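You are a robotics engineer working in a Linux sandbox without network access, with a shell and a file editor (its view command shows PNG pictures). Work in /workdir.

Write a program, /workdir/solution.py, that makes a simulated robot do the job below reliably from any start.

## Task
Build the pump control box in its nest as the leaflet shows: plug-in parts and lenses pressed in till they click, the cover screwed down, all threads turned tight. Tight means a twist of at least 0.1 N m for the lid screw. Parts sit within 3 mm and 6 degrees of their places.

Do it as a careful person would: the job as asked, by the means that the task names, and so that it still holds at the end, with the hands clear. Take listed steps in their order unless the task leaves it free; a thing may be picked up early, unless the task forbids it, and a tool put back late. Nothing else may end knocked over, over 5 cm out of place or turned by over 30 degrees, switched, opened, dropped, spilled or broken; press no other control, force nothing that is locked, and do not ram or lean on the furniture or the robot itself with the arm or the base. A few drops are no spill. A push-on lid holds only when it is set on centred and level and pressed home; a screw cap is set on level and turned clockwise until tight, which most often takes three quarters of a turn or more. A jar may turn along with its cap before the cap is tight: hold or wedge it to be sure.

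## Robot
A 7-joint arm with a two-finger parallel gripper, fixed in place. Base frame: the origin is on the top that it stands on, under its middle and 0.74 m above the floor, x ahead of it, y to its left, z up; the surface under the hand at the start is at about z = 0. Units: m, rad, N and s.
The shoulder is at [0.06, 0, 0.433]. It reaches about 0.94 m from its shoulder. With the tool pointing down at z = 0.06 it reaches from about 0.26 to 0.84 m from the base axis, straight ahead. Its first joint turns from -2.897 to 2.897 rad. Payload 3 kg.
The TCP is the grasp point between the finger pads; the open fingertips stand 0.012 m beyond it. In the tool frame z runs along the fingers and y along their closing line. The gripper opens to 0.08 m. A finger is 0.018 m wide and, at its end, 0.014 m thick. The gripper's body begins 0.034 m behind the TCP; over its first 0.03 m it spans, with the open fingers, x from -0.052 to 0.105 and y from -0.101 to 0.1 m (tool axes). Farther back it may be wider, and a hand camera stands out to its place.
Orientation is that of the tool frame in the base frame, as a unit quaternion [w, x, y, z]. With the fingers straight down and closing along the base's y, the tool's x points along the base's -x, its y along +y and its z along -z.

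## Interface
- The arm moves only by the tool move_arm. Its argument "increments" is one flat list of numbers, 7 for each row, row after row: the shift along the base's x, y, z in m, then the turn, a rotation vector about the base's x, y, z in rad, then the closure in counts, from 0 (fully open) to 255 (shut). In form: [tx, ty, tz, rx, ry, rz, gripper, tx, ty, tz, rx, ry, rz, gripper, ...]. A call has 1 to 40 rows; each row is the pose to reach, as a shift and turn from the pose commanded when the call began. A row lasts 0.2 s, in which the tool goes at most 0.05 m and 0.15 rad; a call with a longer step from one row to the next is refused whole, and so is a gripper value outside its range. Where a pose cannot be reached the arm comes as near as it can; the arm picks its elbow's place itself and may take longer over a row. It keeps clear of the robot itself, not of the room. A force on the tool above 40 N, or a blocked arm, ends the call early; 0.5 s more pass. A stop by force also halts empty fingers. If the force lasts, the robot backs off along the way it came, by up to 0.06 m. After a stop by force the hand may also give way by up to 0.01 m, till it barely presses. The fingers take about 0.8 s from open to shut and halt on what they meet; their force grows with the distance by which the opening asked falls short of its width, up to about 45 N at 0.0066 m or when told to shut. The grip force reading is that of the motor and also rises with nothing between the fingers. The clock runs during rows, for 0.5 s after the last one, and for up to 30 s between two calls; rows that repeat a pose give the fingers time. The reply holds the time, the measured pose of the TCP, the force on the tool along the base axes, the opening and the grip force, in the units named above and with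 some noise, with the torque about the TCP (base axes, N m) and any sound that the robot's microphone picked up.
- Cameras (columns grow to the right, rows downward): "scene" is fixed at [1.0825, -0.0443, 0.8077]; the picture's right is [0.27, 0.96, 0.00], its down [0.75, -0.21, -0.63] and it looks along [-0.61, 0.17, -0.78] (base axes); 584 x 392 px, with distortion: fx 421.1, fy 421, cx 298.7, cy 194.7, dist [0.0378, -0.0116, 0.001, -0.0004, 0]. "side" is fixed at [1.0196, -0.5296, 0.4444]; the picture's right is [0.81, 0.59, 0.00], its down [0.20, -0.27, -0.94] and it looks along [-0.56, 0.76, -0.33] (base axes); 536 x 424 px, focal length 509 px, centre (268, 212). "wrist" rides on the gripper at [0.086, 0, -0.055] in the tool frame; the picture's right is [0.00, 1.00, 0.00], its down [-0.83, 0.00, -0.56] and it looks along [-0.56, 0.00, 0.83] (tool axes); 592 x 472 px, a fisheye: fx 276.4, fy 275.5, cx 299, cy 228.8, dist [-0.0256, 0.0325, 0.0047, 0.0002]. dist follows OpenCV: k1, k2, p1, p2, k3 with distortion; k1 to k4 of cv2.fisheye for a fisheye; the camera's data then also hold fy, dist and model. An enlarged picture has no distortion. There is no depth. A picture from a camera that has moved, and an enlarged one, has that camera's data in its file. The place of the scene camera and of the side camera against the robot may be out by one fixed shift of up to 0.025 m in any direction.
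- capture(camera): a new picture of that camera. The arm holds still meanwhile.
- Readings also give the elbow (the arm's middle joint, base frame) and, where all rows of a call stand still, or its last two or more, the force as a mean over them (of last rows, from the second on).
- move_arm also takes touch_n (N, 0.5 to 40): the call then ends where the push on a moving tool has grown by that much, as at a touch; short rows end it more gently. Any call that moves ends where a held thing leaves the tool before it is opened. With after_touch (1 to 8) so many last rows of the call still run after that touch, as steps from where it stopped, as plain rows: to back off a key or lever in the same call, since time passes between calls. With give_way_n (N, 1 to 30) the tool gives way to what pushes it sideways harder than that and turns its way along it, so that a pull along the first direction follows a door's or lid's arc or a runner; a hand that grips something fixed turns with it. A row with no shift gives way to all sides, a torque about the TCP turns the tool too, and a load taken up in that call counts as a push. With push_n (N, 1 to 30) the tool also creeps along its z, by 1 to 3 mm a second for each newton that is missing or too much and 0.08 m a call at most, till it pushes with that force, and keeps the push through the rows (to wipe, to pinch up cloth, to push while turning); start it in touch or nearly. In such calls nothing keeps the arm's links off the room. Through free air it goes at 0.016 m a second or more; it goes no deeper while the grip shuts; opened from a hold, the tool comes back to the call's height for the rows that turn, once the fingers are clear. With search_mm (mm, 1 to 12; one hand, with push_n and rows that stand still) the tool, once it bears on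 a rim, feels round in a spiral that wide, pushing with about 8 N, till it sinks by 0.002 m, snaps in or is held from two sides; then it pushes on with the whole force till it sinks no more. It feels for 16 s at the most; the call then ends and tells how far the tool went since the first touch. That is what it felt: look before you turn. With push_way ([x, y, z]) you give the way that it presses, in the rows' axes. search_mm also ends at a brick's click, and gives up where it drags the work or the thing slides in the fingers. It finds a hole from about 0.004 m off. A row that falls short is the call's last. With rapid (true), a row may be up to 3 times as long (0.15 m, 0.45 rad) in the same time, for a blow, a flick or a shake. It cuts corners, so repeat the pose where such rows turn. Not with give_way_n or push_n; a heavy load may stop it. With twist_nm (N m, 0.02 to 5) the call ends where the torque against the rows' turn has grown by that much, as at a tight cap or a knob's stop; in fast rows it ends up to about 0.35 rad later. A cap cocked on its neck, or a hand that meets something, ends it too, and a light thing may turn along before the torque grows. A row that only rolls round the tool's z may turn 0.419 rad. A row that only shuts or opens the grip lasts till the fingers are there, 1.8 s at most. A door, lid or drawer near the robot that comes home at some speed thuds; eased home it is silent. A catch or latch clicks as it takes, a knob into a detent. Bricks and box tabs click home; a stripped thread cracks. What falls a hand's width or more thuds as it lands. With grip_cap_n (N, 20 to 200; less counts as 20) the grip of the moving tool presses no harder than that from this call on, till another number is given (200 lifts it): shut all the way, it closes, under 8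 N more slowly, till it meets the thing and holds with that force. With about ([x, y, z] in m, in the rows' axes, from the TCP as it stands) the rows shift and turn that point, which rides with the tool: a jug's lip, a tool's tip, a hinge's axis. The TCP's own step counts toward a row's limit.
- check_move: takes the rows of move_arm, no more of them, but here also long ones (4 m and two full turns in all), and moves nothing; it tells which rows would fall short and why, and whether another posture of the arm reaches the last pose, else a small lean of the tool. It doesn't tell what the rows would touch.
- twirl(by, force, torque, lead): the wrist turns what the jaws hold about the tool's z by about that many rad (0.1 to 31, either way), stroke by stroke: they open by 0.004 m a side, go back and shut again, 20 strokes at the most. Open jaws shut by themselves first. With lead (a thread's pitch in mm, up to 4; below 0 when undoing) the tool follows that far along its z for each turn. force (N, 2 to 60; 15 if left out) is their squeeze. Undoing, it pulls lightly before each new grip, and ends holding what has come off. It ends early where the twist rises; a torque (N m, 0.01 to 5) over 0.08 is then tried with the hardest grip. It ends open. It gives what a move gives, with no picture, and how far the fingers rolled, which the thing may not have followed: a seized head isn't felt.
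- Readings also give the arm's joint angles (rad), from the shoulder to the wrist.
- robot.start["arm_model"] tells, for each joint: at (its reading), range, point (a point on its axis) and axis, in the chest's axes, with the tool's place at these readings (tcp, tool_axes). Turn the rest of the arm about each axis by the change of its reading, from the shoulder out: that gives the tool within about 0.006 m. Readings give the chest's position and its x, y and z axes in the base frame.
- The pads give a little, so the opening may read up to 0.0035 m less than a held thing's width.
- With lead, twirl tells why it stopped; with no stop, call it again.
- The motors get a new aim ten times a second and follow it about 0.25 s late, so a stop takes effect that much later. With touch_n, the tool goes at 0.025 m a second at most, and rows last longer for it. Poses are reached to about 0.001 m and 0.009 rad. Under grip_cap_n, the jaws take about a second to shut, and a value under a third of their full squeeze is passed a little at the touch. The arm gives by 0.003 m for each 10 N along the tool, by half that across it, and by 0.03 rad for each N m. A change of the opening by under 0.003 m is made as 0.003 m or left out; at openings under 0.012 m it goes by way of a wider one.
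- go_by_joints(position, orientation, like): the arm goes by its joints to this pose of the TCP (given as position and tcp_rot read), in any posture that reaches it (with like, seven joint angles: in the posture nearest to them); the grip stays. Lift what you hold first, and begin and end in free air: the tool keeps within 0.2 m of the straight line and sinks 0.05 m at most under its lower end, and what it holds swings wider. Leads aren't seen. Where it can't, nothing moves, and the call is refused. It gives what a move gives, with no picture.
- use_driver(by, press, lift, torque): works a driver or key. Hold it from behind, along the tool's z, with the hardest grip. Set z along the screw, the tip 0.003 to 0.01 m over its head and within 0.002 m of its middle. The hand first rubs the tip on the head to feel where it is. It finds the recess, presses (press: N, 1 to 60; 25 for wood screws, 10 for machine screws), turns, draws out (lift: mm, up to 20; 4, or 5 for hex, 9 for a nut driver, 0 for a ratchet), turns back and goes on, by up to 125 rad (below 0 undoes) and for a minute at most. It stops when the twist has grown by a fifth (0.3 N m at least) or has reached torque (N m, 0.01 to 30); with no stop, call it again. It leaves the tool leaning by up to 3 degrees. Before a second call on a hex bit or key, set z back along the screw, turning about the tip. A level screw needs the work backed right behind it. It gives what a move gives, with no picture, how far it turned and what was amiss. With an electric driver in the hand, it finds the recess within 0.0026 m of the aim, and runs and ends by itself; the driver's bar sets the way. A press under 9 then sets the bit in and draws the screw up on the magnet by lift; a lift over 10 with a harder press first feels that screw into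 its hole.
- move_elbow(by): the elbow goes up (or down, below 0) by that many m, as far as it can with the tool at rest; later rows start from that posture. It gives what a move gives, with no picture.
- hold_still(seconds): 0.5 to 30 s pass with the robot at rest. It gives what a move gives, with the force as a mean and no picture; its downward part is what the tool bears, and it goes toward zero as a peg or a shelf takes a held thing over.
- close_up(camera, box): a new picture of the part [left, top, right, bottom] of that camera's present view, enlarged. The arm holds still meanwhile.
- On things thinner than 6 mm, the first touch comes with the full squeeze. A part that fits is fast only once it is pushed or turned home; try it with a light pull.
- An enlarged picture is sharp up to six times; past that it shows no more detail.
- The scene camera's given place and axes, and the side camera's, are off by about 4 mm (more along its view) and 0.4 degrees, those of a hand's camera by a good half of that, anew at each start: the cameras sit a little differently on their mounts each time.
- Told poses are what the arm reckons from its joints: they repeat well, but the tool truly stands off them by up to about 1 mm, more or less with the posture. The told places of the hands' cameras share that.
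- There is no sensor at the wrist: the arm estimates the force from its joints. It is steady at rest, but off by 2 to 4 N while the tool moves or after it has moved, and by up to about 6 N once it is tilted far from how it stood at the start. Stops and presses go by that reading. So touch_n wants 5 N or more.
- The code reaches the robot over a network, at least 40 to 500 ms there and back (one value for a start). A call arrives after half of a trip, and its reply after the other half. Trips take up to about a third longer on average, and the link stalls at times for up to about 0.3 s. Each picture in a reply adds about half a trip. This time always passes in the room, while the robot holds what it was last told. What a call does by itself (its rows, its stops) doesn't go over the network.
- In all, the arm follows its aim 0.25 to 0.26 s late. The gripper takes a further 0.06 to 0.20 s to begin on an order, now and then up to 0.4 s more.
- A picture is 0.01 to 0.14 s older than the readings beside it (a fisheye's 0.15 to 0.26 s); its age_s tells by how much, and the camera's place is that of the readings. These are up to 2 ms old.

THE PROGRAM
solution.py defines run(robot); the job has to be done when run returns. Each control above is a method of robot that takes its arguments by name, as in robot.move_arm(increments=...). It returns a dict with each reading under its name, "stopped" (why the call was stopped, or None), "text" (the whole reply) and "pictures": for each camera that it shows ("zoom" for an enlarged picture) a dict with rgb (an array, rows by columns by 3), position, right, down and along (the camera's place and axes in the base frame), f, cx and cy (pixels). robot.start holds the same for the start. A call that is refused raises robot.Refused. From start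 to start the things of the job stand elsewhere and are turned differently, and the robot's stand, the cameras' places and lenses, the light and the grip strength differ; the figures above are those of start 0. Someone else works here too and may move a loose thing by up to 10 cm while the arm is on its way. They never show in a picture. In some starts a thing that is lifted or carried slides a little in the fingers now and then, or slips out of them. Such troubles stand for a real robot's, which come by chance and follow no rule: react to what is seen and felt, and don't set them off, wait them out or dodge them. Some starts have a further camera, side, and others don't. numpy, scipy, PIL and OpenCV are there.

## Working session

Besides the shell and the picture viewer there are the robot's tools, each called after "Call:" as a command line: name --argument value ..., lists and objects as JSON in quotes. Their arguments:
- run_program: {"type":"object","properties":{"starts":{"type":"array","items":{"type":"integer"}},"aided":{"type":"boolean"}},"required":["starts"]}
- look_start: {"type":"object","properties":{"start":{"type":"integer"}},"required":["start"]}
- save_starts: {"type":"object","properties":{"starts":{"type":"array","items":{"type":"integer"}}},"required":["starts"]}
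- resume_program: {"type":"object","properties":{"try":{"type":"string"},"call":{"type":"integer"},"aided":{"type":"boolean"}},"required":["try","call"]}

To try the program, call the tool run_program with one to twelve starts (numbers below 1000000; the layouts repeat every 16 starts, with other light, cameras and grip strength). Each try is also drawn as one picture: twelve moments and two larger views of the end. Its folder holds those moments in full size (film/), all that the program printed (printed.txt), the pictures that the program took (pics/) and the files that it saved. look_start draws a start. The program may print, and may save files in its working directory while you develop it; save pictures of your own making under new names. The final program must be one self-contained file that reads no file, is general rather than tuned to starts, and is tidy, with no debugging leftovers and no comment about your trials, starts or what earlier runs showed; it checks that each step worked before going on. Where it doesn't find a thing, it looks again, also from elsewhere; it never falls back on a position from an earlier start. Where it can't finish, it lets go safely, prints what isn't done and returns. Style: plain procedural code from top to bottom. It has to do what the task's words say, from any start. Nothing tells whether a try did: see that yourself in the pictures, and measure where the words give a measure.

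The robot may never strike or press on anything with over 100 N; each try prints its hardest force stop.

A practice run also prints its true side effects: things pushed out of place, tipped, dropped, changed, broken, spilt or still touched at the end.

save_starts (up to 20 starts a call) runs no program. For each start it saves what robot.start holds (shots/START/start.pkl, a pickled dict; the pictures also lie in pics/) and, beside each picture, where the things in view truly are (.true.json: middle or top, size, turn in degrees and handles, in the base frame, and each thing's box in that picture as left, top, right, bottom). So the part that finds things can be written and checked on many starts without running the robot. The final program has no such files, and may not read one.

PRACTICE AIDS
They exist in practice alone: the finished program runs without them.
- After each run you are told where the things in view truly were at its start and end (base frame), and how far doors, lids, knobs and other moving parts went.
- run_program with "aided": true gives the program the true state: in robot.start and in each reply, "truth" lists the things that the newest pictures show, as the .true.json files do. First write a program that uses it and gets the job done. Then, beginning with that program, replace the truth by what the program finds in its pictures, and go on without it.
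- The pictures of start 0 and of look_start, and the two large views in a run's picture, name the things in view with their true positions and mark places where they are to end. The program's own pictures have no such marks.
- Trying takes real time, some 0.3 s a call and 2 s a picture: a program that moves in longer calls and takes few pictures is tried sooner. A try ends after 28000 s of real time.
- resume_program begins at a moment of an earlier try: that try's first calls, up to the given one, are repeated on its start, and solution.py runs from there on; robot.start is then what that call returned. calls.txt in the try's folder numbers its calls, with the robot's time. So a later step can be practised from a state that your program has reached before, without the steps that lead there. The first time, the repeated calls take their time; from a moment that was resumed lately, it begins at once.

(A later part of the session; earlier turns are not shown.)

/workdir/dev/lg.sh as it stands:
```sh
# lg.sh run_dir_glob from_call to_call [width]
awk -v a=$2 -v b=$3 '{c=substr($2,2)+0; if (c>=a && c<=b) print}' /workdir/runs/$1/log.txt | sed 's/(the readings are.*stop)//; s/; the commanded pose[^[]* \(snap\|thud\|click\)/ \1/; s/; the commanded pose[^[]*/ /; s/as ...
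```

```bash
cd /workdir; cat src/b_shapes.py src/d_cam.py src/f_world.py
```

```text
# ---------------------------------------------------------------- shapes

def block(x, y, low, high, length, width, corner=0.0, edge=0.0):
    """An upright block: its middle, its half sizes, the radius of its corners and of its edges."""
    return [x, y, (low + high) / 2, length / 2, width / 2, (high - low) / 2, max(corner, edge), edge]


def drum(x, y, low, high, diameter, edge=0.0):
    return block(x, y, low, high, diameter, diameter, diameter / 2, edge)


def girdle(half_x, half_y, corner, spacing):
    """Points round a rounded rectangle, and the outward direction at each."""
    a, b = half_x - corner, half_y - corner
    ends = np.cumsum([0, 2 * b, np.pi / 2 * corner, 2 * a, np.pi / 2 * corner])
    count = max(4, int(ends[-1] / spacing))
    along = (np.arange(count) + 0.5) / count * ends[-1]
    turn = np.interp(along, ends, np.array([0, 0, 1, 1, 2]) * np.pi / 2)
    out = np.c_[np.cos(turn), np.sin(turn), 0 * turn]
    points = corner * out + np.c_[np.interp(along, ends, [a, a, a, -a, -a]),
                                  np.interp(along, ends, [-b, b, b, b, b]), 0 * turn]
    return np.r_[points, -points], np.r_[out, -out]


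def edges_of(solid, owner, spacing):
    """Rows of: point on the core, normals of the two faces that meet there, direction, radius, owner."""
    middle, (hx, hy, hz), corner, edge = np.array(solid[:3]), solid[3:6], solid[6], solid[7]
    points, outs = girdle(hx - edge, hy - edge, corner - edge, min(spacing, (hx + hy) / 3))
    if hz == 0:
        return [[*(middle + p), *Z, *-Z, *np.cross(Z, out), 0, -1] for p, out in zip(points, outs)]
    rows = [[*(middle + p + up * (hz - edge) * Z), *(up * Z), *out, *np.cross(Z, out), edge, owner]
            for up in (-1, 1) for p, out in zip(points, outs)]
    heights = np.arange(edge - hz + min(spacing / 2, hz - edge), hz - edge, spacing)
    return rows + [[*(middle + [i * (hx - corner), j * (hy - corner), z]), *(i * X), *(j * Y), *Z, corner, owner]
                   for i in (-1, 1) for j in (-1, 1) for z in heights]


def skin_of(solids, spacing):
    """Points on the sides and the underside of solids."""
    points = []
    for solid in solids:
        ring = girdle(solid[3], solid[4], solid[6], spacing)[0]
        heights = np.linspace(-solid[5], solid[5], 2 + int(2 * solid[5] / spacing))
        points += [ring + solid[:3] + z * Z for z in heights] + [ring / 2 + solid[:3] - solid[5] * Z]
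    return np.vstack(points)


def shape(solids, colour, marks=(), extras=(), signs=(), repeat=2 * np.pi, rolls=(), **handling):
    """Solids and flat marks are matched in pictures, extras only take up room, signs are coloured spots.

    repeat is the turn after which it looks the same; rolls are the turns that lay it down;
    patch is the least area of its colour, which may have gaps of some width.
    handling: the solid to take it by, how far the fingers may overlap that and how hard they
    may squeeze, the depth of its seat, how far the hand may lean there, the push that it takes, and whether it clicks.
    """
    solids = np.array(solids, float)
    low, high = (solids[:, :3] - solids[:, 3:6]).min(0), (solids[:, :3] + solids[:, 3:6]).max(0)
    radius, middle = norm(high - low) / 2, (low + high) / 2
    edges = [row for owner, solid in enumerate([*solids, *marks]) for row in edges_of(solid, owner, radius / 16)]
    skin = skin_of(solids, radius / 10)
    rests = [frame(-(R @ middle) * [1, 1, 0] - (skin @ R[2]).min() * Z, R)
             for R in map(rot, np.radians([(0, 0, 0), *rolls]))]
    return SimpleNamespace(solids=np.array([*solids, *extras], float), matched=len(solids), edges=np.array(edges),
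                           skin=skin, size=high - low, middle=middle, radius=radius, colour=colour,
                           signs=signs or [(colour, middle + 0.7 * (skin[::7] - middle))], repeat=repeat, rests=rests,
                           **{"patch": 0.15 * radius ** 2, "gaps": 0.3 * radius, "handle": 0, "clicks": False,
                              "squeeze": 200, "lean": 0.02, "push": 14, **handling})


def plug(length, width, height, colour):
    return shape([block(0, 0, 8, height, length, width, edge=1.0), block(0, 0, 0, 8, length - 3, width - 3)], colour,
                 repeat=np.pi, rolls=[(90, 0, 0), (0, 90, 0), (180, 0, 0)], overlaps=(14, 10, 7, 5), entry=9, lean=0.62,
                 push=32, clicks=True)


def lens(colour):
    return shape([drum(0, 0, 4.6, 17, 17, edge=3.5), drum(0, 0, 6.2, 9, 16), drum(0, 0, 15, 18.2, 13.6),
                  drum(0, 0, 1.5, 6.2, 10.8), drum(0, 0, 0, 20, 1)], colour,
                 repeat=0, rolls=[(90, 0, 0), (180, 0, 0)], overlaps=(9.2,), entry=6, push=32, clicks=True)


def streak(x0, x1, y, z):
    return np.linspace((x0, y, z), (x1, y, z), 9)


SHAPES = {
    "mains plug": plug(26, 12, 25, "orange"),
    "motor plug": plug(33, 12, 25, "green"),
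    "sensor plug": plug(19, 12, 25, "grey"),
    "fuse": plug(28, 10, 24, "red"),
    "module": plug(35, 8, 32, "yellow"),
    "relay": plug(29, 17, 36, "blue"),
    "capacitor": shape([drum(0, 0, 8, 43, 28, edge=1.0), drum(0, 0, 0, 8, 23)], "grey",
                       repeat=0, rolls=[(90, 0, 0), (180, 0, 0)], overlaps=(14, 10, 7), entry=9, push=32, clicks=True),
    "grommet": shape([block(0, 0, 0, 18, 20.5, 10.9), *(block(0, y, 0, 18, 26, 3.55) for y in (-3.73, 3.73))], "black",
                     repeat=np.pi, rolls=[(90, 0, 0), (0, 90, 0)], overlaps=(12, 8, 5), squeeze=20, entry=18, lean=0.36),
    "green lens": lens("green"),
    "red lens": lens("red"),
    "screw": shape([drum(0, 0, 20, 24, 10.8, edge=0.8), drum(0, 0, 0, 20, 6)], "grey",
                   repeat=0, rolls=[(83, 0, 0), (180, 0, 0)], overlaps=(3.6,), entry=16, push=6, lean=1.1),
}

THREAD = 4      # how far a screw goes down on its thread

SOCKETS = [("relay", 46, 34), ("capacitor", -46, 32), ("module", 0, 36), ("fuse", -46, -4), ("fuse", 46, -4),
           ("sensor plug", 46, -40), ("motor plug", 0, -40), ("mains plug", -46, -40)]

SHAPES["board"] = shape(
    [block(0, 0, 0, 2, 150, 114, corner=3), block(0, -4, 2, 28, 28, 20),
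     *(block(x, y, 2, 11, *(SHAPES[kind].size[:2] + 2.6), corner=15.3 * (kind == "capacitor")) for kind, x, y in SOCKETS)],
    "green", marks=[drum(x, y, 2, 2, 6) for x in (-68, 68) for y in (-50, 50)],
    signs=[("green", np.r_[streak(-60, 60, 53, 2), streak(-60, 60, -53, 2), streak(-70, 70, 14, 2)]),
           ("yellow", np.r_[streak(-16, 16, 31.7, 10), streak(-16, 16, 40.3, 10)])],
    handle=1, overlaps=(14, 10), entry=8, lean=0.36)

SHAPES["cover"] = shape(
    [block(0, 0, 0, 42, 200, 152, corner=5, edge=2), block(0, 0, 42, 58, 82, 37, edge=2)], "teal",
    marks=[*(drum(x, 0, 42, 42, 6.4) for x in (-86, 86)), *(drum(x, -48, 42, 42, 12) for x in (-26, 26)),
           block(0, 50, 42, 42, 36.6, 14)],
    signs=[("teal", np.r_[streak(-80, 80, 30, 42), streak(-80, 80, -30, 42)]),
           ("teal", np.r_[streak(-16, 16, -45, 42), streak(-16, 16, -55, 42)]),
           ("lemon", np.r_[streak(-16, 16, 45, 42), streak(-16, 16, 55, 42)])],
    patch=8000, gaps=6, handle=1, overlaps=(13, 10), entry=14, lean=0.36)

SHAPES["base"] = shape(
    [block(0, 0, 10, 14, 200, 152, corner=5), block(0, 74.5, 14, 32, 192, 3),
     *(block(x, 0, 14, 32, 3, 144) for x in (-98.5, 98.5)),
     *(block(x, -74.5, 14, 32, length, 3) for x, length in ((-76.25, 39.5), (-23, 25), (23, 25), (76.25, 39.5))),
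     *(drum(x, 0, 14, 70.7, 12) for x in (-86, 86))], "teal",
    marks=[*(drum(x, 0, 70.7, 70.7, 5.2) for x in (-86, 86)),
           *(drum(x, y, 20, 20, 9.8) for x in (-68, 68) for y in (-42, 58))],
    extras=[block(0, 0, 0, 10, 236, 188), *(block(x, y, 14, 40, 12, 12) for x in (-91, 91) for y in (-67, 67))],
    patch=22000, gaps=6)

SHAPES["strip"] = shape([block(67.5, 0, 0, 8, 167, 32, corner=4), block(112.5, 0, 8, 14, 74, 24, corner=3)], "white",
                        signs=[("green", streak(-3, 3, 0, 18)), ("red", streak(42, 48, 0, 18))], patch=100)
SHAPES["driver"] = shape([block(0, 0, 0, 65, 70, 106)], "black", repeat=np.pi,
                         extras=[drum(0, 0, 65, 125, 36), block(0, 0, 110, 250, 56, 56, corner=12)],
                         signs=[("black", streak(-30, 30, 0, 30)),
                                *(("orange", np.r_[streak(-15, 15, -10, z), streak(-15, 15, 10, z)]) for z in (200, 140))])
SHAPES["leaflet"] = shape([block(0, 0, -1, 0, 422, 303)], "white",
                          signs=[("teal", np.r_[streak(-185, -20, 75, 0), streak(130, 175, -22, 0)]),
                                 ("teal", np.r_[streak(-180, 190, -92, 0), streak(-160, 190, -125, 0)]),
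                                 ("grey", np.vstack([streak(-200, 200, y, 0) for y in (-147, -60, 31, 135)]))])
SHAPES["base"].rests = SHAPES["strip"].rests = [np.eye(4)]
SHAPES["leaflet"].rests = [frame(135 * Z, rot(np.radians(60) * X))]

STAND = np.array([block(-62, 40, 65, 100, 418, 350), block(20, 0, 100, 245, 230, 190, corner=90),
                  drum(60, 0, 100, 520, 120), drum(-200, 150, 0, 900, 120)])


def hand_solids(opening):
    """What of the hand hides things from its camera, in the tool frame."""
    return np.array([block(0, 0, -110, -31, 30, 204),
                     *(block(0, side * (opening / 2 + 7), -7, 12.5, 19, 14) for side in (-1, 1)),
                     *(block(0, side * (opening / 2 + 16), -35, -7, 24, 30) for side in (-1, 1))])


def depth_in(solids, points):
    """The distance of points from the nearest solid, below zero inside it."""
    q = np.abs(points[:, None] - solids[:, :3]) - solids[:, 3:6]
    flat = q[..., :2] + solids[:, 6:7]
    side = norm(np.maximum(flat, 0), axis=-1) + np.minimum(flat.max(-1), 0) - solids[:, 6]
    return (np.hypot(np.maximum(side, 0), np.maximum(q[..., 2], 0)) + np.minimum(np.maximum(side, q[..., 2]), 0)).min(1)


def blocked(solids, points, eye):
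    """For each point and each solid, whether the solid lies between the point and the eye."""
    half = solids[:, 3:6] + 0.03 - 0.12 * solids[:, 6:7] * [1, 1, 0]
    ray = (eye - points + 1e-9)[:, None]
    middle, spread = (solids[:, :3] - points[:, None]) / ray, half / np.abs(ray)
    return np.maximum((middle - spread).max(-1), 0) < np.minimum((middle + spread).min(-1), 1)


# ---------------------------------------------------------------- the hand camera

def nudge(x):
    """A small displacement: three shifts in mm, three turns in degrees."""
    return frame(x[:3], rot(np.radians(x[3:6])))


def told_pose(picture):
    u, _, vt = np.linalg.svd(np.array([picture[axis] for axis in ("right", "down", "along")]).T)
    return frame(1000 * np.array(picture["position"]), u @ vt)


def view_of(picture):
    told = told_pose(picture)
    return SimpleNamespace(rgb=picture["rgb"], told=told, pose=told @ cell.eye, tool=cell.tool,
                           f=np.array([picture["f"], picture.get("fy", picture["f"])]),
                           centre=np.array([picture["cx"], picture["cy"]]),
                           fisheye=picture["dist"] if picture.get("model") == "fisheye" else None,
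                           size=np.array(picture["rgb"].shape[1::-1]), gap=cell.gap, tints={},
                           soft=cv2.GaussianBlur(np.sqrt(picture["rgb"].astype(np.float32)), (0, 0), 0.8))


def project(view, points, pose=None):
    pose = view.pose if pose is None else pose
    p = (np.asarray(points, float) - pose[:3, 3]) @ pose[:3, :3]
    if view.fisheye is None:
        return p[..., :2] / np.maximum(p[..., 2:], 1.0) * view.f + view.centre
    r = norm(p[..., :2], axis=-1, keepdims=True) + 1e-9
    t = np.arctan2(r, p[..., 2:])
    k = view.fisheye
    return p[..., :2] / r * t * (1 + k[0] * t ** 2 + k[1] * t ** 4 + k[2] * t ** 6 + k[3] * t ** 8) * view.f + view.centre


def steady():
    """Pictures are a little older than their readings, so the arm has to be at rest."""
    note(cell.robot.hold_still(seconds=0.5))


def capture():
    steady()
    return view_of(note(cell.robot.capture(camera="wrist"))["pictures"]["wrist"])


def enlarge(place, radius):
    """An enlarged picture of what lies within radius of a place."""
    steady()
    eye = cell.tool @ cell.mount @ cell.eye
    half = np.clip(cell.lens.f[0] * np.arctan(radius / norm(place - eye[:3, 3])), 36, 200)
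    middle = np.clip(project(cell.lens, place, eye), half, cell.lens.size - half)
    box = [int(v) for v in (*(middle - half), *(middle + half))]
    return view_of(note(cell.robot.close_up(camera="wrist", box=box))["pictures"]["zoom"])


# ---------------------------------------------------------------- what lies where

KINDS = ["cover", "base", "leaflet", "board", "driver", "strip", "relay", "module", "motor plug", "mains plug",
         "fuse", "fuse", "grommet", "grommet", "grommet", "capacitor", "sensor plug",
         "green lens", "red lens", "screw", "screw"]
LATTICE = np.array(list(itertools.product(np.linspace(-1, 1, 5), repeat=3)))


def new_thing(number, kind):
    """sure: it was last seen at its pose; loose: it stands free; fallen: it may lie anyhow; done: it is built in;
    spoilt: the tool poses from which taking it went wrong."""
    return SimpleNamespace(number=number, kind=kind, form=SHAPES[kind], pose=None, seen_from=np.inf, sure=False,
                           loose=kind not in ("base", "strip", "driver", "leaflet"), fallen=False, done=False,
                           spoilt=[])


def things(kind):
    return [thing for thing in cell.things if thing.kind == kind]


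def is_small(thing):
    return thing.form.radius < 50


def middle_of(thing):
    return apply(thing.pose, thing.form.middle)


def obstacles(*skipped):
    """The solids and poses of all that stands about."""
    return [(STAND, np.eye(4))] + [(thing.form.solids, thing.pose) for thing in cell.things
                                   if thing.pose is not None and thing not in (cell.held, *skipped)]


def screens(view, thing):
    """All that may hide a thing in a view."""
    held = [(cell.held.form.solids, view.tool @ cell.grip)] if cell.held not in (None, thing) else []
    doubted = [other for other in cell.things if not other.sure]
    return obstacles(thing, *doubted) + held + [(hand_solids(view.gap), view.tool)]


def is_sharp(view, form, place):
    """Whether a shape at that place is within a view, and large enough there to be told."""
    ray = place - view.pose[:3, 3]
    return in_sight(view, place[None], ())[0] and form.radius * view.f[0] / norm(ray) > 26


def on_bench(place):
    x, y, _ = apply(inv(cell.base.pose), place) if cell.base.sure else (0, 0, 0)
    return -640 < x < 560 and -290 < y < 380 and norm(place[:2]) < 1050


def note_pose(thing, pose, view):
    """Takes a measured pose over, unless a nearer look has told the same."""
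    distance = norm(apply(pose, thing.form.middle) - view.pose[:3, 3])
    if not thing.sure or distance < 1.3 * thing.seen_from or norm(pose[:3, 3] - thing.pose[:3, 3]) > 5:
        thing.pose, thing.seen_from = pose, distance
    thing.sure = True


def recheck(view, thing):
    """Measures a thing anew. Gives whether it is still there, or None if the view can't tell."""
    if not is_sharp(view, thing.form, middle_of(thing)):
        return None
    others = screens(view, thing)
    result = fit([view], thing.form, thing.pose, (4, 4, 0, 0, 0, 4), (4, 3, 2, 1, 0.6, 0.6), others)
    if result.shown < 0.5:
        return None
    if result.support < 0.6 and is_small(thing):
        place = middle_of(thing) * [1, 1, 0]
        result = match(view, thing.form, place, 10, [shifted(thing.pose, -place)], others)
    if result.support < 0.5:
        return None if result.shown < 0.7 else False
    note_pose(thing, result.pose, view)
    return True


def unexplained(view, thing):
    """The pixels that have a thing's colour and belong to nothing that is known."""
    mask = (tint(view, thing.form.signs[0][0]) > 0.5).astype(np.uint8)
    if thing.form.colour == "grey":
        mask &= cv2.morphologyEx(view.soft[..., 1], cv2.MORPH_GRADIENT, np.ones((3, 3))) > 0.6
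    known = [(STAND, np.eye(4)), (hand_solids(view.gap), view.tool)]
    for other in cell.things:
        if other.sure:
            floor = thing.fallen and not is_small(other) and other.form.colour != thing.form.colour
            known.append((other.form.solids[int(floor):], view.tool @ cell.grip if other is cell.held else other.pose))
    for solids, T in known:
        for solid in solids:
            corners = apply(T, solid[:3] + (solid[3:6] + 2) * LATTICE)
            corners = corners[unit(corners - view.pose[:3, 3]) @ view.pose[:3, 2] > 0.15]
            if len(corners) > 2:
                cv2.fillConvexPoly(mask, cv2.convexHull(project(view, corners).astype(np.int32)), 0)
    return mask


def floor_under(view, spot, rise):
    """The place on the highest floor over which a pixel shows something, rise mm above it."""
    places = [ground(view, spot, rise) - rise * Z]
    for host in cell.things:
        if host.sure and host.kind in ("base", "board", "cover", "strip") and host is not cell.held:
            floor = host.form.solids[0]
            place = ground(view, spot, host.pose[2, 3] + floor[2] + floor[5] + rise) - rise * Z
            if (np.abs(apply(inv(host.pose), place) - floor[:3]) < floor[3:6])[:2].all():
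                places.append(place)
    return max(places, key=lambda place: place[2])


def rests_of(thing):
    return thing.form.rests if thing.fallen else thing.form.rests[:1]


def patches(view, thing):
    """The places where a view shows a patch of a thing's colour and size."""
    form = thing.form
    rise = np.mean([apply(rest, form.middle)[2] for rest in rests_of(thing)])
    scale = view.f[0] / (1.2 * (view.pose[2, 3] - rise))
    if form.radius * scale < 20:
        return []
    bridge = np.ones((int(form.gaps / 2 * scale) * 2 + 1,) * 2)
    _, _, sizes, spots = cv2.connectedComponentsWithStats(cv2.morphologyEx(unexplained(view, thing), cv2.MORPH_CLOSE, bridge))
    places = []
    for area, spot in zip(sizes[1:, cv2.CC_STAT_AREA], spots[1:]):
        place = floor_under(view, spot, rise) if thing.fallen else ground(view, spot, rise) - rise * Z
        area = area * (norm(place + rise * Z - view.pose[:3, 3]) / view.f[0]) ** 2
        if form.patch < area < 12 * form.radius ** 2 and on_bench(place) and is_sharp(view, form, place + rise * Z):
            places.append(place)
    return places


def seek(view, thing):
    """Looks for a thing among the patches of a view that nothing else explains."""
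    form, others, found = thing.form, screens(view, thing), []
    for place in patches(view, thing):
        result = match(view, form, place, 6 + form.radius * (0.8 if thing.fallen else 0.5), rests_of(thing), others)
        signed = in_sight(view, apply(result.pose, form.signs[-1][1]), others).mean() > 0.5
        if signed and result.shown > 0.5 and result.support > (0.68 if thing.sure else 0.58):
            found.append(result)
    if found:
        thing.sure = False
        note_pose(thing, max(found, key=lambda result: result.support).pose, view)
        if thing.kind == "strip":
            for part, x in zip(things("green lens") + things("red lens") + things("screw"), (0, 45, 90, 135)):
                part.pose, part.sure, part.loose = thing.pose @ at(x, 0, 4), True, False


def scan(view):
    """Checks the loose things that a view shows, and looks in it for those that are missing or have moved."""
    open_cases = []
    for thing in cell.things:
        if thing is not cell.held and (thing.loose or not thing.sure):
            there = recheck(view, thing) if thing.sure else False
            thing.sure = there is not False
            if there is False or (there is None and is_small(thing)):
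                open_cases.append(thing)
    for thing in sorted(open_cases, key=lambda thing: thing.sure):
        if thing.fallen or thing.kind not in ("green lens", "red lens", "screw"):
            seek(view, thing)
```

```bash
cd /workdir; cat src/e_fit.py; cat dev/hooks.py dev/res.py dev/sum.sh dev/pl.py dev/off.py
```

```text
# ---------------------------------------------------------------- matching shapes to pictures

HUES = {"red": (3, 9), "orange": (23, 9), "yellow": (44, 11), "lemon": (62, 22), "green": (125, 22), "teal": (171, 12),
        "blue": (218, 22)}


def ramp(values, none, full):
    return np.clip((values - none) / (full - none), 0, 1)


def tint(view, colour):
    """How surely each pixel has a colour, from 0 to 1."""
    if colour not in view.tints:
        balanced = (cv2.GaussianBlur(view.rgb.astype(float), (0, 0), 0.7) / cell.grey).astype(np.float32)
        hue, saturation, value = cv2.split(cv2.cvtColor(balanced, cv2.COLOR_RGB2HSV))
        if colour in HUES:
            middle, spread = HUES[colour]
            off = np.abs((hue - middle + 180) % 360 - 180)
            sure = ramp(saturation, 0.2, 0.45) * ramp(off, spread + 5, spread) * ramp(value, 8, 16)
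        elif colour == "black":
            usual = cv2.medianBlur(cv2.resize(view.rgb[..., 1], (64, 64), interpolation=cv2.INTER_AREA), 31)
            sure = ramp(value / (cv2.resize(usual, view.size) + 1.0), 0.7, 0.45) * ramp(saturation * value, 30, 20)
        elif colour == "white":
            sure = ramp(value / np.percentile(value, 97), 0.5, 1.0) * ramp(saturation, 0.4, 0.25)
        else:
            sure = ramp(saturation, 0.4, 0.25)
        view.tints[colour] = sure.astype(np.float32)
    return view.tints[colour]


def in_sight(view, points, others):
    """Which points lie in the picture with nothing in front of them."""
    eye, spots = view.pose[:3, 3], project(view, points)
    seen = ((spots > 4) & (spots < view.size - 5)).all(1) & (unit(points - eye) @ view.pose[:3, 2] > 0.5)
    for solids, T in others:
        seen &= ~blocked(solids, apply(inv(T), points), apply(inv(T), eye)).any(1)
    return seen


def outline(view, form, pose, others=()):
    """The edges of a shape that a view can show, as points in the shape's frame and in the picture."""
    eye = apply(inv(pose), view.pose[:3, 3])
    core, first, second, along = (form.edges[:, k:k + 3] for k in (0, 3, 6, 9))
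    radius, owner = form.edges[:, 12], form.edges[:, 13]
    ray = unit(eye - core)
    a, b = (first * ray).sum(1), (second * ray).sum(1)
    crease = (a > 0) & (b > 0)
    out = unit(np.where(crease[:, None], first + second, abs(b)[:, None] * first + abs(a)[:, None] * second))
    points = core + radius[:, None] * out + 0.1 * ray * (owner < 0)[:, None]
    keep = np.flatnonzero((a * b < 0) | (crease & (radius < 2.5) & (np.minimum(a, b) > 0.1)))
    rest = owner[:, None] != np.arange(len(form.solids))
    keep = keep[~(blocked(form.solids, points[keep], eye) & rest[keep]).any(1)]
    beside = points[keep] + 0.5 * out[keep]
    backed = (blocked(form.solids, beside - 300 * ray[keep], eye) & rest[keep])[:, :form.matched].any(1)
    outer = ~backed & (owner[keep] >= 0) & ~crease[keep]
    spots, ahead, aside = project(view, apply(pose, [points[keep], points[keep] + along[keep], beside]))
    across = unit(ahead - spots)[:, ::-1] * [1, -1]
    scale = view.f[0] / norm(points[keep] - eye, axis=1)
    weight = np.where(crease[keep], 0.3, 1.0) * np.clip(norm(ahead - spots, axis=1) / scale, 0.1, 1)
    seen = in_sight(view, apply(pose, points[keep]), others)
    across *= np.where((across * (aside - spots)).sum(1, keepdims=True) < 0, -1, 1)
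    return SimpleNamespace(points=points[keep][seen], spots=spots[seen], across=across[seen], scale=scale[seen],
                           outer=outer[seen], weight=weight[seen] / max(weight.sum(), 1))


def trace(view, form, pose, reach, others=()):
    """Looks across each edge of a shape, reach mm to either side, for the edge in the picture."""
    edge = outline(view, form, pose, others)
    if len(edge.points) < 5:
        return None
    span = max(2.0, reach * np.median(edge.scale))
    steps = np.arange(-np.ceil(span) - 2.5, np.ceil(span) + 2.6, 0.5)
    line = edge.spots[:, None] + steps[:, None] * edge.across[:, None]
    grids = [(line + aside * edge.across[:, None, ::-1] * [1, -1]).astype(np.float32) for aside in range(-2, 3)]
    light, colour = (np.mean([cv2.remap(layer, grid, None, cv2.INTER_LINEAR, borderMode=cv2.BORDER_REPLICATE)
                              for grid in grids], 0) for layer in (view.soft, tint(view, form.colour)))
    slope, steps = norm(light[:, 5:-3] - light[:, 3:-5], axis=2), steps[5:-5]
    left, middle, right = slope[:, :-2], slope[:, 1:-1], slope[:, 2:]
    peaks = middle * ((middle >= left) & (middle > right))
    leaves = ramp(colour[:, :-10] - colour[:, 10:], 0.1, 0.6) * edge.outer[:, None]
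    best = np.arange(len(line)), (np.sqrt(peaks) * (0.15 + leaves) * np.exp(-(steps / span) ** 2)).argmax(1)
    offset = steps[best[1]] + 0.25 * (left - right)[best] / np.minimum((left - 2 * middle + right)[best], -1e-3)
    strength = ramp(peaks[best], 0.1, 0.3)
    close = np.exp(-(offset / np.maximum(1.0, (0.35 + form.radius / 200) * edge.scale)) ** 2)
    return SimpleNamespace(view=view, points=edge.points, spots=edge.spots + offset[:, None] * edge.across,
                           across=edge.across / edge.scale[:, None],
                           weight=edge.weight * strength * (1 + min(reach, 3) * leaves[best]),
                           shown=edge.weight.sum(), support=edge.weight @ (strength * close) / edge.weight.sum())


def signs_agree(view, form, pose, others):
    """How well the picture has a shape's colours where they belong, from 0 to 1."""
    agree = 1.0
    for colour, points in form.signs:
        points = apply(pose, points)
        u, v = np.round(project(view, points[in_sight(view, points, others)])).astype(int).T
        if len(u) > 2:
            agree *= ramp(tint(view, colour)[v, u].mean(), -0.1, 0.25)
    return agree


def fit(views, form, pose, slack, reaches, others=(), axes=np.eye(3), eye_slack=np.zeros(6)):
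    """Moves a shape till its edges lie on those in the pictures.

    slack tells how far each of the six ways of a nudge is expected to go, along the given axes;
    eye_slack does the same for the camera on its mount.
    """
    pivot = frame(apply(pose, form.middle), axes)
    slack, x = np.r_[slack, eye_slack], np.zeros(12)
    free = np.flatnonzero(slack)

    def moved(x):
        return pivot @ nudge(x[:6] * slack[:6]) @ inv(pivot) @ pose, cell.eye @ nudge(x[6:] * slack[6:])

    def misses(x):
        T, eye = moved(x)
        return np.concatenate([((project(t.view, apply(T, t.points), t.view.told @ eye) - t.spots) * t.across).sum(1)
                               for t in traces])

    for reach in reaches:
        for view in views:
            view.pose = view.told @ moved(x)[1]
        traces = [t for t in (trace(view, form, moved(x)[0], reach, others) for view in views) if t]
        if not traces:
            return SimpleNamespace(pose=pose, eye=cell.eye, support=0.0, shown=0.0)
        miss = misses(x)
        slopes = np.array([misses(x + 0.01 * np.eye(12)[k]) - miss for k in free]).T / 0.01
        trust, step = 1500 * np.concatenate([t.weight for t in traces]), np.zeros(len(free))
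        for _ in range(6):
            weight = trust / (1 + ((miss + slopes @ step) / (0.35 * reach)) ** 2)
            step = -np.linalg.solve(slopes.T * weight @ slopes + np.eye(len(free)), slopes.T @ (weight * miss) + x[free])
        x[free] += step
    pose, eye = moved(x)
    return SimpleNamespace(pose=pose, eye=eye, shown=np.mean([t.shown for t in traces]),
                           support=np.mean([t.support * signs_agree(t.view, form, pose, others) for t in traces]))


def ground(view, spots, height):
    """Where the rays through pixels meet a level plane."""
    flat = (np.asarray(spots, float) - view.centre) / view.f
    if view.fisheye is None:
        rays = np.concatenate([flat, np.ones_like(flat[..., :1])], -1)
    else:
        angles = np.linspace(0, 1.5, 300)
        bent = angles * (1 + sum(k * angles ** (2 * i + 2) for i, k in enumerate(view.fisheye)))
        angle = np.interp(norm(flat, axis=-1, keepdims=True), bent, angles)
        rays = np.concatenate([unit(flat) * np.sin(angle), np.cos(angle)], -1)
    rays = rays @ view.pose[:3, :3].T
    return view.pose[:3, 3] + rays * (height - view.pose[2, 3]) / np.minimum(rays[..., 2:], -0.05)


def edge_maps(view, corner, zoom, size):
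    """For eight directions, how well an edge runs near each pixel of a rescaled cut-out."""
    soft = cv2.GaussianBlur(view.soft, (0, 0), 0.6 / zoom)
    cut = cv2.warpAffine(soft, np.c_[zoom * np.eye(2), -zoom * corner], (size, size), borderMode=cv2.BORDER_REPLICATE)
    dx, dy = cv2.Sobel(cut, cv2.CV_32F, 1, 0) / 8, cv2.Sobel(cut, cv2.CV_32F, 0, 1) / 8
    full = np.sqrt((dx ** 2 + dy ** 2).sum(2)) + 1e-6
    maps = []
    for angle in np.arange(8) * np.pi / 8:
        part = norm(dx * np.cos(angle) + dy * np.sin(angle), axis=2)
        sharp = part - 0.8 * cv2.blur(part, (9, 9))
        edge = np.clip(sharp / 0.3, 0, 1) * (part / full) ** 6
        maps.append(cv2.GaussianBlur(cv2.dilate(edge.astype(np.float32), np.ones((3, 3))), (0, 0), 1.0))
    return np.array(maps)


def match(view, form, place, radius, rests, others):
    """The best pose of a shape that rests, in one of the given ways, within radius of a place."""
    grain = form.radius / 36
    middle = place + apply(rests[0], form.middle)[2] * Z
    zoom = norm(middle - view.pose[:3, 3]) / view.f[0] / grain
    size = 2 * (int(1.5 * radius / grain) + 80)
    corner = project(view, middle) - size / 2 / zoom
    maps = edge_maps(view, corner, zoom, size)
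    steps = np.arange(-radius, radius + grain, 2 * grain)
    shifts = np.array([(x, y, 0) for x in steps for y in steps if np.hypot(x, y) < radius + 2 * grain])
    found = []
    for rest in rests:
        scores, poses = [], []
        for yaw in np.arange(0, (form.repeat if abs(rest[2, 2]) > 0.9 else 2 * np.pi) + 0.01, np.radians(5)):
            pose = at(*place, yaw) @ rest
            edge = outline(view, form, pose, others[-1:])
            some = slice(None, None, 1 + len(edge.points) // 90)
            spots = project(view, apply(pose, edge.points[some]) + shifts[:, None])
            cells = np.clip((spots - corner) * zoom + 0.5, 0, size - 1).astype(int)
            way = np.round(heading(edge.across[some].T) * 8 / np.pi).astype(int) % 8
            score = maps[way, cells[..., 1], cells[..., 0]] @ edge.weight[some] * some.step
            for colour, points in form.signs:
                spots = project(view, apply(pose, points[::1 + len(points) // 40]) + shifts[:, None])
                cells = np.clip(spots + 0.5, 0, view.size - 1).astype(int)
                score += 0.4 * tint(view, colour)[cells[..., 1], cells[..., 0]].mean(1)
            scores.append(score.max())
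            poses.append(shifted(pose, shifts[score.argmax()]))
        scores = np.array(scores)
        peaks = scores * (scores >= np.maximum(np.roll(scores, 1), np.roll(scores, -1)))
        found += [fit([view], form, poses[k], (9, 9, 0, 0, 0, 9), grain * np.array([6, 4, 3, 2, 1, 1]), others)
                  for k in np.argsort(-peaks)[:4]]
    return max(found, key=lambda result: result.support * min(result.shown, 0.7))


# ================================================================ development hooks
import pickle, time, sys, traceback, os
np.set_printoptions(precision=1, suppress=True, linewidth=200)
DEV = SimpleNamespace(n=0, t=0, calls=0, fits=[], t0=time.time())
def P(*a):
    with open('log.txt', 'a') as f: f.write(' '.join(map(str, ('%4.0f c%d' % (DEV.t, DEV.calls), *a))) + '\n')
def xyy(T): return np.array([*T[:3, 3], np.degrees(heading(T[:3, 0]))])
def six(T): return np.r_[T[:3, 3], np.degrees(rotvec(T[:3, :3]))]
_note = note
def note(r):
    DEV.t = r.get('t', DEV.t); DEV.calls += 1
    _note(r)
    with open('trace.txt', 'a') as f:
        who = [x.name for x in traceback.extract_stack()[-6:-1] if x.name not in ('g', 'send', '<module>')][-2:]
        lean = wrist_roll(cell.tool) if hasattr(cell, 'shoulder') else (0, np.zeros(3))
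        f.write('c%d %.1f %s %s roll %.2f lean %s gap %.1f F %s q %s %s\n' % (DEV.calls, DEV.t, '/'.join(who), cell.tool[:3, 3], lean[0], np.degrees(lean[1][:2]), cell.gap, cell.force,
                np.round(r.get('joint angles', []), 2).tolist(), ' '.join(l for l in str(r.get('text')).split('\n') if 'short' in l or 'reach' in l)[:300]))
    if 'fingers rolled' in r: P('   twirl', r['fingers rolled'], r.get('strokes'), cell.tool[:3, 3], cell.force)
    if r.get('stopped') or r.get('heard'): P('   >>', str(r.get('stopped'))[:150], r.get('heard') or '', cell.tool[:3, 3], 'gap %.1f' % cell.gap, cell.force)
    return r
def state():
    ix = lambda t: None if t is None else t.number
    return dict(things=[{k: v for k, v in vars(t).items() if k != 'form'} for t in getattr(cell, 'things', [])], held=ix(cell.held),
                **{k: getattr(cell, k, None) for k in ('shoulder', 'eye', 'grey', 'grip', 'width', 'opening', 'aim', 'mount', 'tool', 'gap')})
_view_of = view_of
def view_of(p):
    v = _view_of(p); DEV.n += 1; v.n = DEV.calls - 1
    cv2.imwrite('v%03d.png' % v.n, v.rgb[:, :, ::-1])
    pickle.dump(({k: x for k, x in vars(v).items() if k not in ('soft', 'tints', 'rgb')}, state()), open('v%03d.pkl' % v.n, 'wb'))
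    return v
def wrapf(name, show):
    f = globals()[name]
    def g(*a, **k):
        t = time.process_time(); r = f(*a, **k); s = show(r, *a, **k)
        if s is not None: P(name, s, '(%.1fs)' % (time.process_time() - t) if time.process_time() - t > 1.5 else '')
        return r
    globals()[name] = g
_fit = fit
def fit(views, form, pose, *a, **k):
    r = _fit(views, form, pose, *a, **k)
    who = sys._getframe(1); who = who.f_back if who.f_code.co_name == '<genexpr>' else who
    DEV.fits.append(r.support); DEV.best = max(DEV.fits[-3:])
    if who.f_code.co_name not in ('match', 'recheck', 'measure', 'see_in_seat'):
        P('   fit', who.f_code.co_name, [n for n in SHAPES if SHAPES[n] is form][0], 'v%d' % views[0].n, '%.2f/%.2f' % (r.support, r.shown), six(inv(pose) @ r.pose))
    return r
_scan = scan
def scan(v):
    t = time.process_time(); old = {x.number: (x.sure, x.pose) for x in cell.things}; _scan(v); o = []
    for x in cell.things:
        s, p = old[x.number]
        if s and not x.sure: o.append('LOST ' + x.kind)
        elif x.sure and (not s or norm((p - x.pose)[:3, 3]) > 3): o.append(('MOVED ' if s else '') + x.kind + str(xyy(x.pose).round().astype(int)) + ('' if posture(x.pose) == 0 or x.kind == 'leaflet' else ' P%d' % posture(x.pose)))
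    if o or time.process_time() - t > 3: P('scan v%d' % v.n, '; '.join(o), '(%.1fs)' % (time.process_time() - t))
wrapf('calibrate', lambda r, v: f'{len(v)} base {xyy(cell.base.pose)} eye {cell.eye[:3, 3]} {np.degrees(rotvec(cell.eye[:3, :3])).round(2).tolist()} mounts {np.array([(inv(w.tool) @ w.told)[:3, 3] for w in v[:3]]).ravel()}')
wrapf('choose_grip', lambda r, t, h, s: 'none' if r[0] is None else f'{t.kind} at {xyy(t.pose)} yaw {np.degrees(heading(-r[0].tool[:3, 0])):.0f} pitch {np.degrees(r[0].pitch):.0f} w {r[0].width:.0f} d {r[0].depth:.0f} open {r[0].opening:.0f} askew {r[0].askew} final {bool(r[1].host)} short {r[1].short}')
wrapf('press', lambda r, f, **k: f'{f} {cell.tool[:3, 3]} F {cell.force}' if f > 4 else None)
_bear = bear
def bear(f, *a):
    n = DEV.calls; _bear(f, *a)
    if f > 6: P('bear', f, DEV.calls - n, cell.tool[:3, 3], 'F', cell.force)
wrapf('feel_in', lambda r, t, w: f'proud {standing_proud(w):.1f}')
wrapf('take', lambda r, *a: f'gap {cell.gap:.1f}')
wrapf('press_with_fingertips', lambda r, *a: '%.1f' % r)
wrapf('see_in_seat', lambda r, t, s: f'v{DEV.calls - 1} {DEV.best:.2f} {six(inv(s) @ t.pose)}')
_check_grip = check_grip
def check_grip(v, t):
    g = cell.grip; DEV.fits = []; _check_grip(v, t); P('check_grip v%d kept %.2f slid %.2f' % (v.n, DEV.fits[0], max(DEV.fits[1:])), (cell.grip - g)[:3, 3], np.degrees(rotvec(cell.grip[:3, :3] @ g[:3, :3].T)))
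_build_in = build_in
def build_in(kind, host, seat):
    pickle.dump(state(), open('s%03d.pkl' % (DEV.calls - 1), 'wb')); P('====', kind, 'real %.0f' % (time.time() - DEV.t0)); _build_in(kind, host, seat)
_run = run
def run(robot):
    try: _run(robot)
    except Exception: traceback.print_exc(file=sys.stdout)
    P('END real %.0f' % (time.time() - DEV.t0))
    sys.stdout.write('real %.0f ' % (time.time() - DEV.t0) + ' | '.join(DEV.said)[-500:] + '\n')
DEV.said = []
def print(*a):
    DEV.said.append('c%d ' % DEV.calls + ' '.join(map(str, a))[:70]); P('PRINT', *a)
# usage: res.py run call  -> solution.py that resumes there
import sys,glob,pickle,base64,os,zlib
a,_,b=sys.argv[1].partition('_'); n=int(sys.argv[2]); d=sorted(glob.glob(f'/workdir/runs/{int(a):03d}_start'+(b or '*')))[0]
if os.path.exists(f'{d}/s{n:03d}.pkl'): st=pickle.load(open(f'{d}/s{n:03d}.pkl','rb'))
else:
    st=pickle.load(open(max(f for f in glob.glob(f'{d}/v???.pkl') if int(f[-7:-4])<=n),'rb'))[1]; st['aim']=None
lens=st.get('lens') or pickle.load(open(f'{d}/v000.pkl','rb'))[0]; st['lens']=lens
open('/tmp/extra.py','w').write(f'''
import base64, zlib
ST = pickle.loads(zlib.decompress(base64.b64decode({base64.b64encode(zlib.compress(pickle.dumps(st)))!r})))
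def begin(robot):
    cell.robot, cell.heard = robot, ""
    DEV.calls = {n}; note(robot.start); cell.aim = cell.tool
    for k, x in ST.items():
        if k not in ('things', 'held', 'tool', 'gap') and x is not None: setattr(cell, k, x)
    cell.lens = SimpleNamespace(**ST['lens']); cell.held = None
    cell.things = [SimpleNamespace(**{{**vars(new_thing(t['number'], t['kind'])), **t}}) for t in ST['things']]; cell.base = things('base')[0]
    cell.held = None if ST['held'] is None else cell.things[ST['held']]
def survey(): pass
_steps = leaflet_steps
def leaflet_steps():
    return [(k, h, [s for s in seats if not any(t.done and norm((t.pose - h.pose @ s)[:3, 3]) < 10 for t in things(k))]) for k, h, seats in _steps()]
_state = state
def state(): return dict(_state(), lens=ST['lens'])
''' + (open(sys.argv[3]).read() if len(sys.argv)>3 else ''))
os.system('sh /workdir/dev/mk.sh /tmp/extra.py'); print(os.path.basename(d))
# sum.sh rundir : one line per step
sh /workdir/dev/lg.sh $1 0 5000 ${2:-90} | grep "====\|row\|PRINT\|thud\|MOVED\|LOST\|END\|crack\|final False" | awk '/====/{printf "%s%s%s ", (p?"\n":""), substr($3,1,4), $1; p=0; next} {printf "\n   %s", $0; p=1}'; echo
exec(open('/workdir/dev/off.py').read())
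import glob
def show(r,t):
    if r[0] is None: print(t.kind,'none'); return
    g,w=r; e=end_pose(w,g.hold)
    print(t.kind,xyy(t.pose).round(),'yaw %.0f pitch %.0f w %.0f d %.0f open %.0f'%(np.degrees(heading(-g.tool[:3,0])),np.degrees(g.pitch),g.width,g.depth,g.opening),'askew',g.askew,'final',bool(w.host),'room pick %.1f put %.1f'%(hand_room(g.tool,g.opening,t),hand_room(e,release_width(g.width),t)),'put yaw %.0f'%np.degrees(heading(-e[:3,0])), g.hold[:3,3].round(1))
def plan(run,n):
    put(pickle.load(open(f'{rundir(run)}/s{n:03d}.pkl','rb')))

    for k,h,seats in leaflet_steps():
        seats=[s for s in seats if not any(t.done and norm((t.pose - h.pose @ s)[:3, 3]) < 10 for t in things(k))]
        if seats:
            t=min((t for t in things(k) if not t.done),key=lambda t:norm((t.pose-h.pose@seats[0])[:3,3])); t0=time.time(); show(choose_grip(t,h,seats),t); print('   %.1fs'%(time.time()-t0)); return t,h,seats
import sys,glob,pickle,time,os
G=globals()
for f in sorted(glob.glob('/workdir/src/[a-z]_*.py')): exec(compile(open(f).read(),f,'exec'),G)
np.set_printoptions(precision=2,suppress=True,linewidth=170)
cell.mount=frame((86, 0, -55), np.array([[0, 1, 0], [-0.8269, 0, -0.5624], [-0.5624, 0, 0.8269]]).T); cell.eye=np.eye(4); cell.shoulder=np.array([60.,0,433])
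def V(s,n):
    v=pickle.load(open(f'/workdir/data/{s}/{n}.pkl' if not n.startswith('/') else n,'rb')); v.pose=v.told@cell.eye; v.soft=cv2.GaussianBlur(np.sqrt(v.rgb.astype(np.float32)),(0,0),0.8); v.tints={}; v.name=n; return v
def TRUTH(s): return pickle.load(open(f'/workdir/data/{s}/truth.pkl','rb'))
NAMES={'cable grommet':'grommet','control board':'board','control box cover':'cover','fuse carrier':'fuse','motor relay':'relay','program module':'module','plug-in capacitor':'capacitor','green lamp lens':'green lens','red lamp lens':'red lens','lid screw':'screw'}
def tpose(t):
    c=np.array(t['centre'])*1000; k=NAMES.get(t['name'],t['name']); return k,at(c[0],c[1],4 if k in('screw','green lens','red lens') else 0,np.radians(t['yaw']))
def draw(v,form,pose,im=None,s=1,col=(255,0,255),others=()):
    if im is None: im=cv2.resize(v.rgb,None,fx=s,fy=s,interpolation=cv2.INTER_CUBIC)[:,:,::-1].copy()
    e=outline(v,form,pose,others)
    for u,o in zip((e.spots+.5)*s-.5,e.outer):
        cv2.circle(im,tuple((u*16).astype(int)),16,col if o else (0,255,255),-1,cv2.LINE_AA,4)
    return im
def sheet(ims,cols,out='/workdir/pics/m.png',size=None):
    if size: ims=[cv2.resize(i,None,fx=size/i.shape[1],fy=size/i.shape[1],interpolation=cv2.INTER_AREA) for i in ims]
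    H=max(i.shape[0] for i in ims);W=max(i.shape[1] for i in ims)
    ims=[cv2.copyMakeBorder(i,0,H-i.shape[0],0,W-i.shape[1],0) for i in ims]
    while len(ims)%cols: ims.append(np.zeros_like(ims[0]))
    cv2.imwrite(out,np.vstack([np.hstack(ims[i:i+cols]) for i in range(0,len(ims),cols)]))
def label(im,t):
    cv2.putText(im,t,(4,22),0,0.8,(0,0,0),4); cv2.putText(im,t,(4,22),0,0.8,(0,255,255),2); return im
def xyy(T): return np.array([*T[:3,3],np.degrees(heading(T[:3,0]))])

def balance(s):
    flat=V(s,'sw2').rgb.reshape(-1,3).astype(float); plain=flat[(flat.min(1)>0.65*flat.max(1))&(flat.max(1)>50)&(flat.max(1)<245)]
    cell.grey=np.median(plain/plain[:,1:2],0)
def ortho(v,F,x0,x1,y0,y1,res,step=10):
    a,b=np.meshgrid(np.arange(x0,x1,res),np.arange(y1,y0,-res)); uv=project(v,apply(F,np.stack([a,b,0*a],-1))).astype(np.float32)
    im=cv2.remap(v.rgb,uv,None,cv2.INTER_CUBIC)[:,:,::-1].copy()
    for x in range(-2000,2000,step):
        if x0<x<x1:
            cv2.putText(im,str(x),(int((x-x0)/res)-12,12),0,0.35,(0,255,255),1) if x%(2*step)==0 else 0
            for y in range(-2000,2000,step):
                if y0<y<y1:
                    cv2.circle(im,(int(round((x-x0)/res)),int(round((y1-y)/res))),1,(255,0,255),-1)
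                    if x-step<=x0 and y%(2*step)==0: cv2.putText(im,str(y),(0,int((y1-y)/res)+4),0,0.35,(0,255,255),1)
    return im
def tune(build,p,steps,cases,rounds=3,slack=(3,3,0,0,0,3),reaches=(1.5,.8,.8)):
    # cases: list of (start,[views],pose,eye)
    p=dict(p)
    def val(p,upd=False):
        f=build(**p); o=[]
        for c in cases:
            cell.eye,cell.grey=c['eye'],c['grey']; r=fit(c['views'],f,c['pose'],slack,reaches,c.get('others',())); o.append(r.support)
            if upd: c['pose']=r.pose
        return np.mean(o)
    val(p,True); best=val(p,True); print('start',round(best,4))
    for k in range(rounds):
        for n,h in steps.items():
            h=h/2**k
            for it in range(5):
                a,b=val({**p,n:p[n]-h}),val({**p,n:p[n]+h})
                if max(a,b)<=best: break
                p[n]+=h if b>a else -h; val(p,True); best=val(p)
        print(round(best,4),{n:round(v,2) for n,v in p.items()})
    return p
def case(s,names,pose):
    EY=pickle.load(open('/workdir/dev/eyes.pkl','rb')); cell.eye=EY[s][0]; balance(s)
    return dict(views=[V(s,n) for n in names],pose=pose,eye=cell.eye,grey=cell.grey,s=s)
def fresh():
    cell.things=[new_thing(*it) for it in enumerate(KINDS)]; cell.base=things('base')[0]; cell.held=None
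def drawall(v):
    im=None
    for t in cell.things:
        if t.sure and t is not cell.held: im=draw(v,t.form,t.pose,im,others=screens(v,t))
    return im if im is not None else v.rgb[:,:,::-1].copy()

def rundir(run):
    run=str(run)
    if run.startswith('/'): return run
    a,_,b=run.partition('_')
    return sorted(glob.glob(f'/workdir/runs/{int(a):03d}_start'+(b or '*')))[0]
def load(run,n,restore=True):
    d=rundir(run)
    vv,st=pickle.load(open(f'{d}/v{n:03d}.pkl','rb')); v=SimpleNamespace(**vv)
    v.rgb=cv2.imread(f'{d}/v{n:03d}.png')[:,:,::-1].copy(); v.soft=cv2.GaussianBlur(np.sqrt(v.rgb.astype(np.float32)),(0,0),0.8); v.tints={}
    if restore: put(st)
    return v
def put(st):
    for k,x in st.items():
        if k not in('things','held') and x is not None: setattr(cell,k,x)
    cell.things=[SimpleNamespace(**t,form=SHAPES[t['kind']]) for t in st['things']]
    cell.held=None if st['held'] is None else cell.things[st['held']]
    if cell.things: cell.base=things('base')[0]
def known(v,s=1):
    im=cv2.resize(v.rgb,None,fx=s,fy=s,interpolation=cv2.INTER_CUBIC)[:,:,::-1].copy()
    for t in cell.things:
        if t.pose is not None: draw(v,t.form,v.tool@cell.grip if t is cell.held else t.pose,im,s,(255,0,255) if t.sure else (0,0,255))
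    return label(im,'v%d'%v.n)
```

```bash
cd /workdir; ls runs/033_start17 | head -20; sh dev/lg.sh 033_start17 0 5000 140 | tail -40 | head -30; ls runs/034*; 
```

```text
calls.txt
film
film.png
log.txt
pics
printed.txt
s056.pkl
s084.pkl
s108.pkl
s133.pkl
s163.pkl
s189.pkl
s210.pkl
s235.pkl
s255.pkl
s292.pkl
s313.pkl
s338.pkl
s358.pkl
s399.pkl
c403 grip screw at [ 717.4 -292.8 4. -45.4] yaw -60 pitch 0 w 11 d 4 open 23 
c407 take gap 9.6 
c410 check_grip v409 kept 0.67 slid 0.71 [-0. 0.2 -0.5] [ 0. 0. -0.]
c410 fit line_up cover v409 0.65/0.65 [ 0.5 -0. 0. 0. 0. -0.3]
c415 press 6 [444.4 -68.9 89.5] F [-3.1 -1.2 5. ] 
c416 feel_in proud 0.2 
c420 see_in_seat v419 0.73 [-0.1 -0.4 -1.3 0. -0. -0. ] 
c464 twirl 0.942 2 [444.5 -69.5 87.5] [-1.1 -2.3 1.2]
c464 >> the twist at the wrist rose to the torque asked for [444.5 -69.5 87.5] gap 16.1 [-1.1 -2.3 1.2]
c474 press 6 [444.7 -69. 90.6] F [ 0.6 -0.1 8.6] 
c476 tips 0.2 
c494 >> row 5: LIMIT at 40 N [445.1 -68.6 86.8] gap 19.2 [ 0.7 -0.7 0.2]
c494 PRINT screw: row 5: LIMIT at 40 N 
c495 grip screw at [444.7 -69.1 57.1 -30.4] yaw -37 pitch 0 w 11 d 4 open 19 
c499 grip screw at [442.6 -67.3 57.1 -30.4] yaw -37 pitch 0 w 11 d 4 open 19 
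c503 >> row 2: the held thing left the tool [442.8 -66.5 108.9] gap 0.0 [-1.4 -0.8 1.4]
c503 PRINT screw: row 2: the held thing left the tool 
c508 scan v507 screw[383 -88 0 -1] (1.8s)
c508 grip none 
c508 PRINT screw: there is no room to take it
c508 grip none 
c508 PRINT screw: there is no room to take it
c508 grip none 
c508 PRINT screw: there is no room to take it
c508 grip none 
c508 PRINT screw: there is no room to take it
c508 grip none 
c508 PRINT screw: there is no room to take it
c508 grip none 
c508 PRINT screw: there is no room to take it
calls.txt
film
film.png
log.txt
printed.txt
solution.py
trace.txt
```

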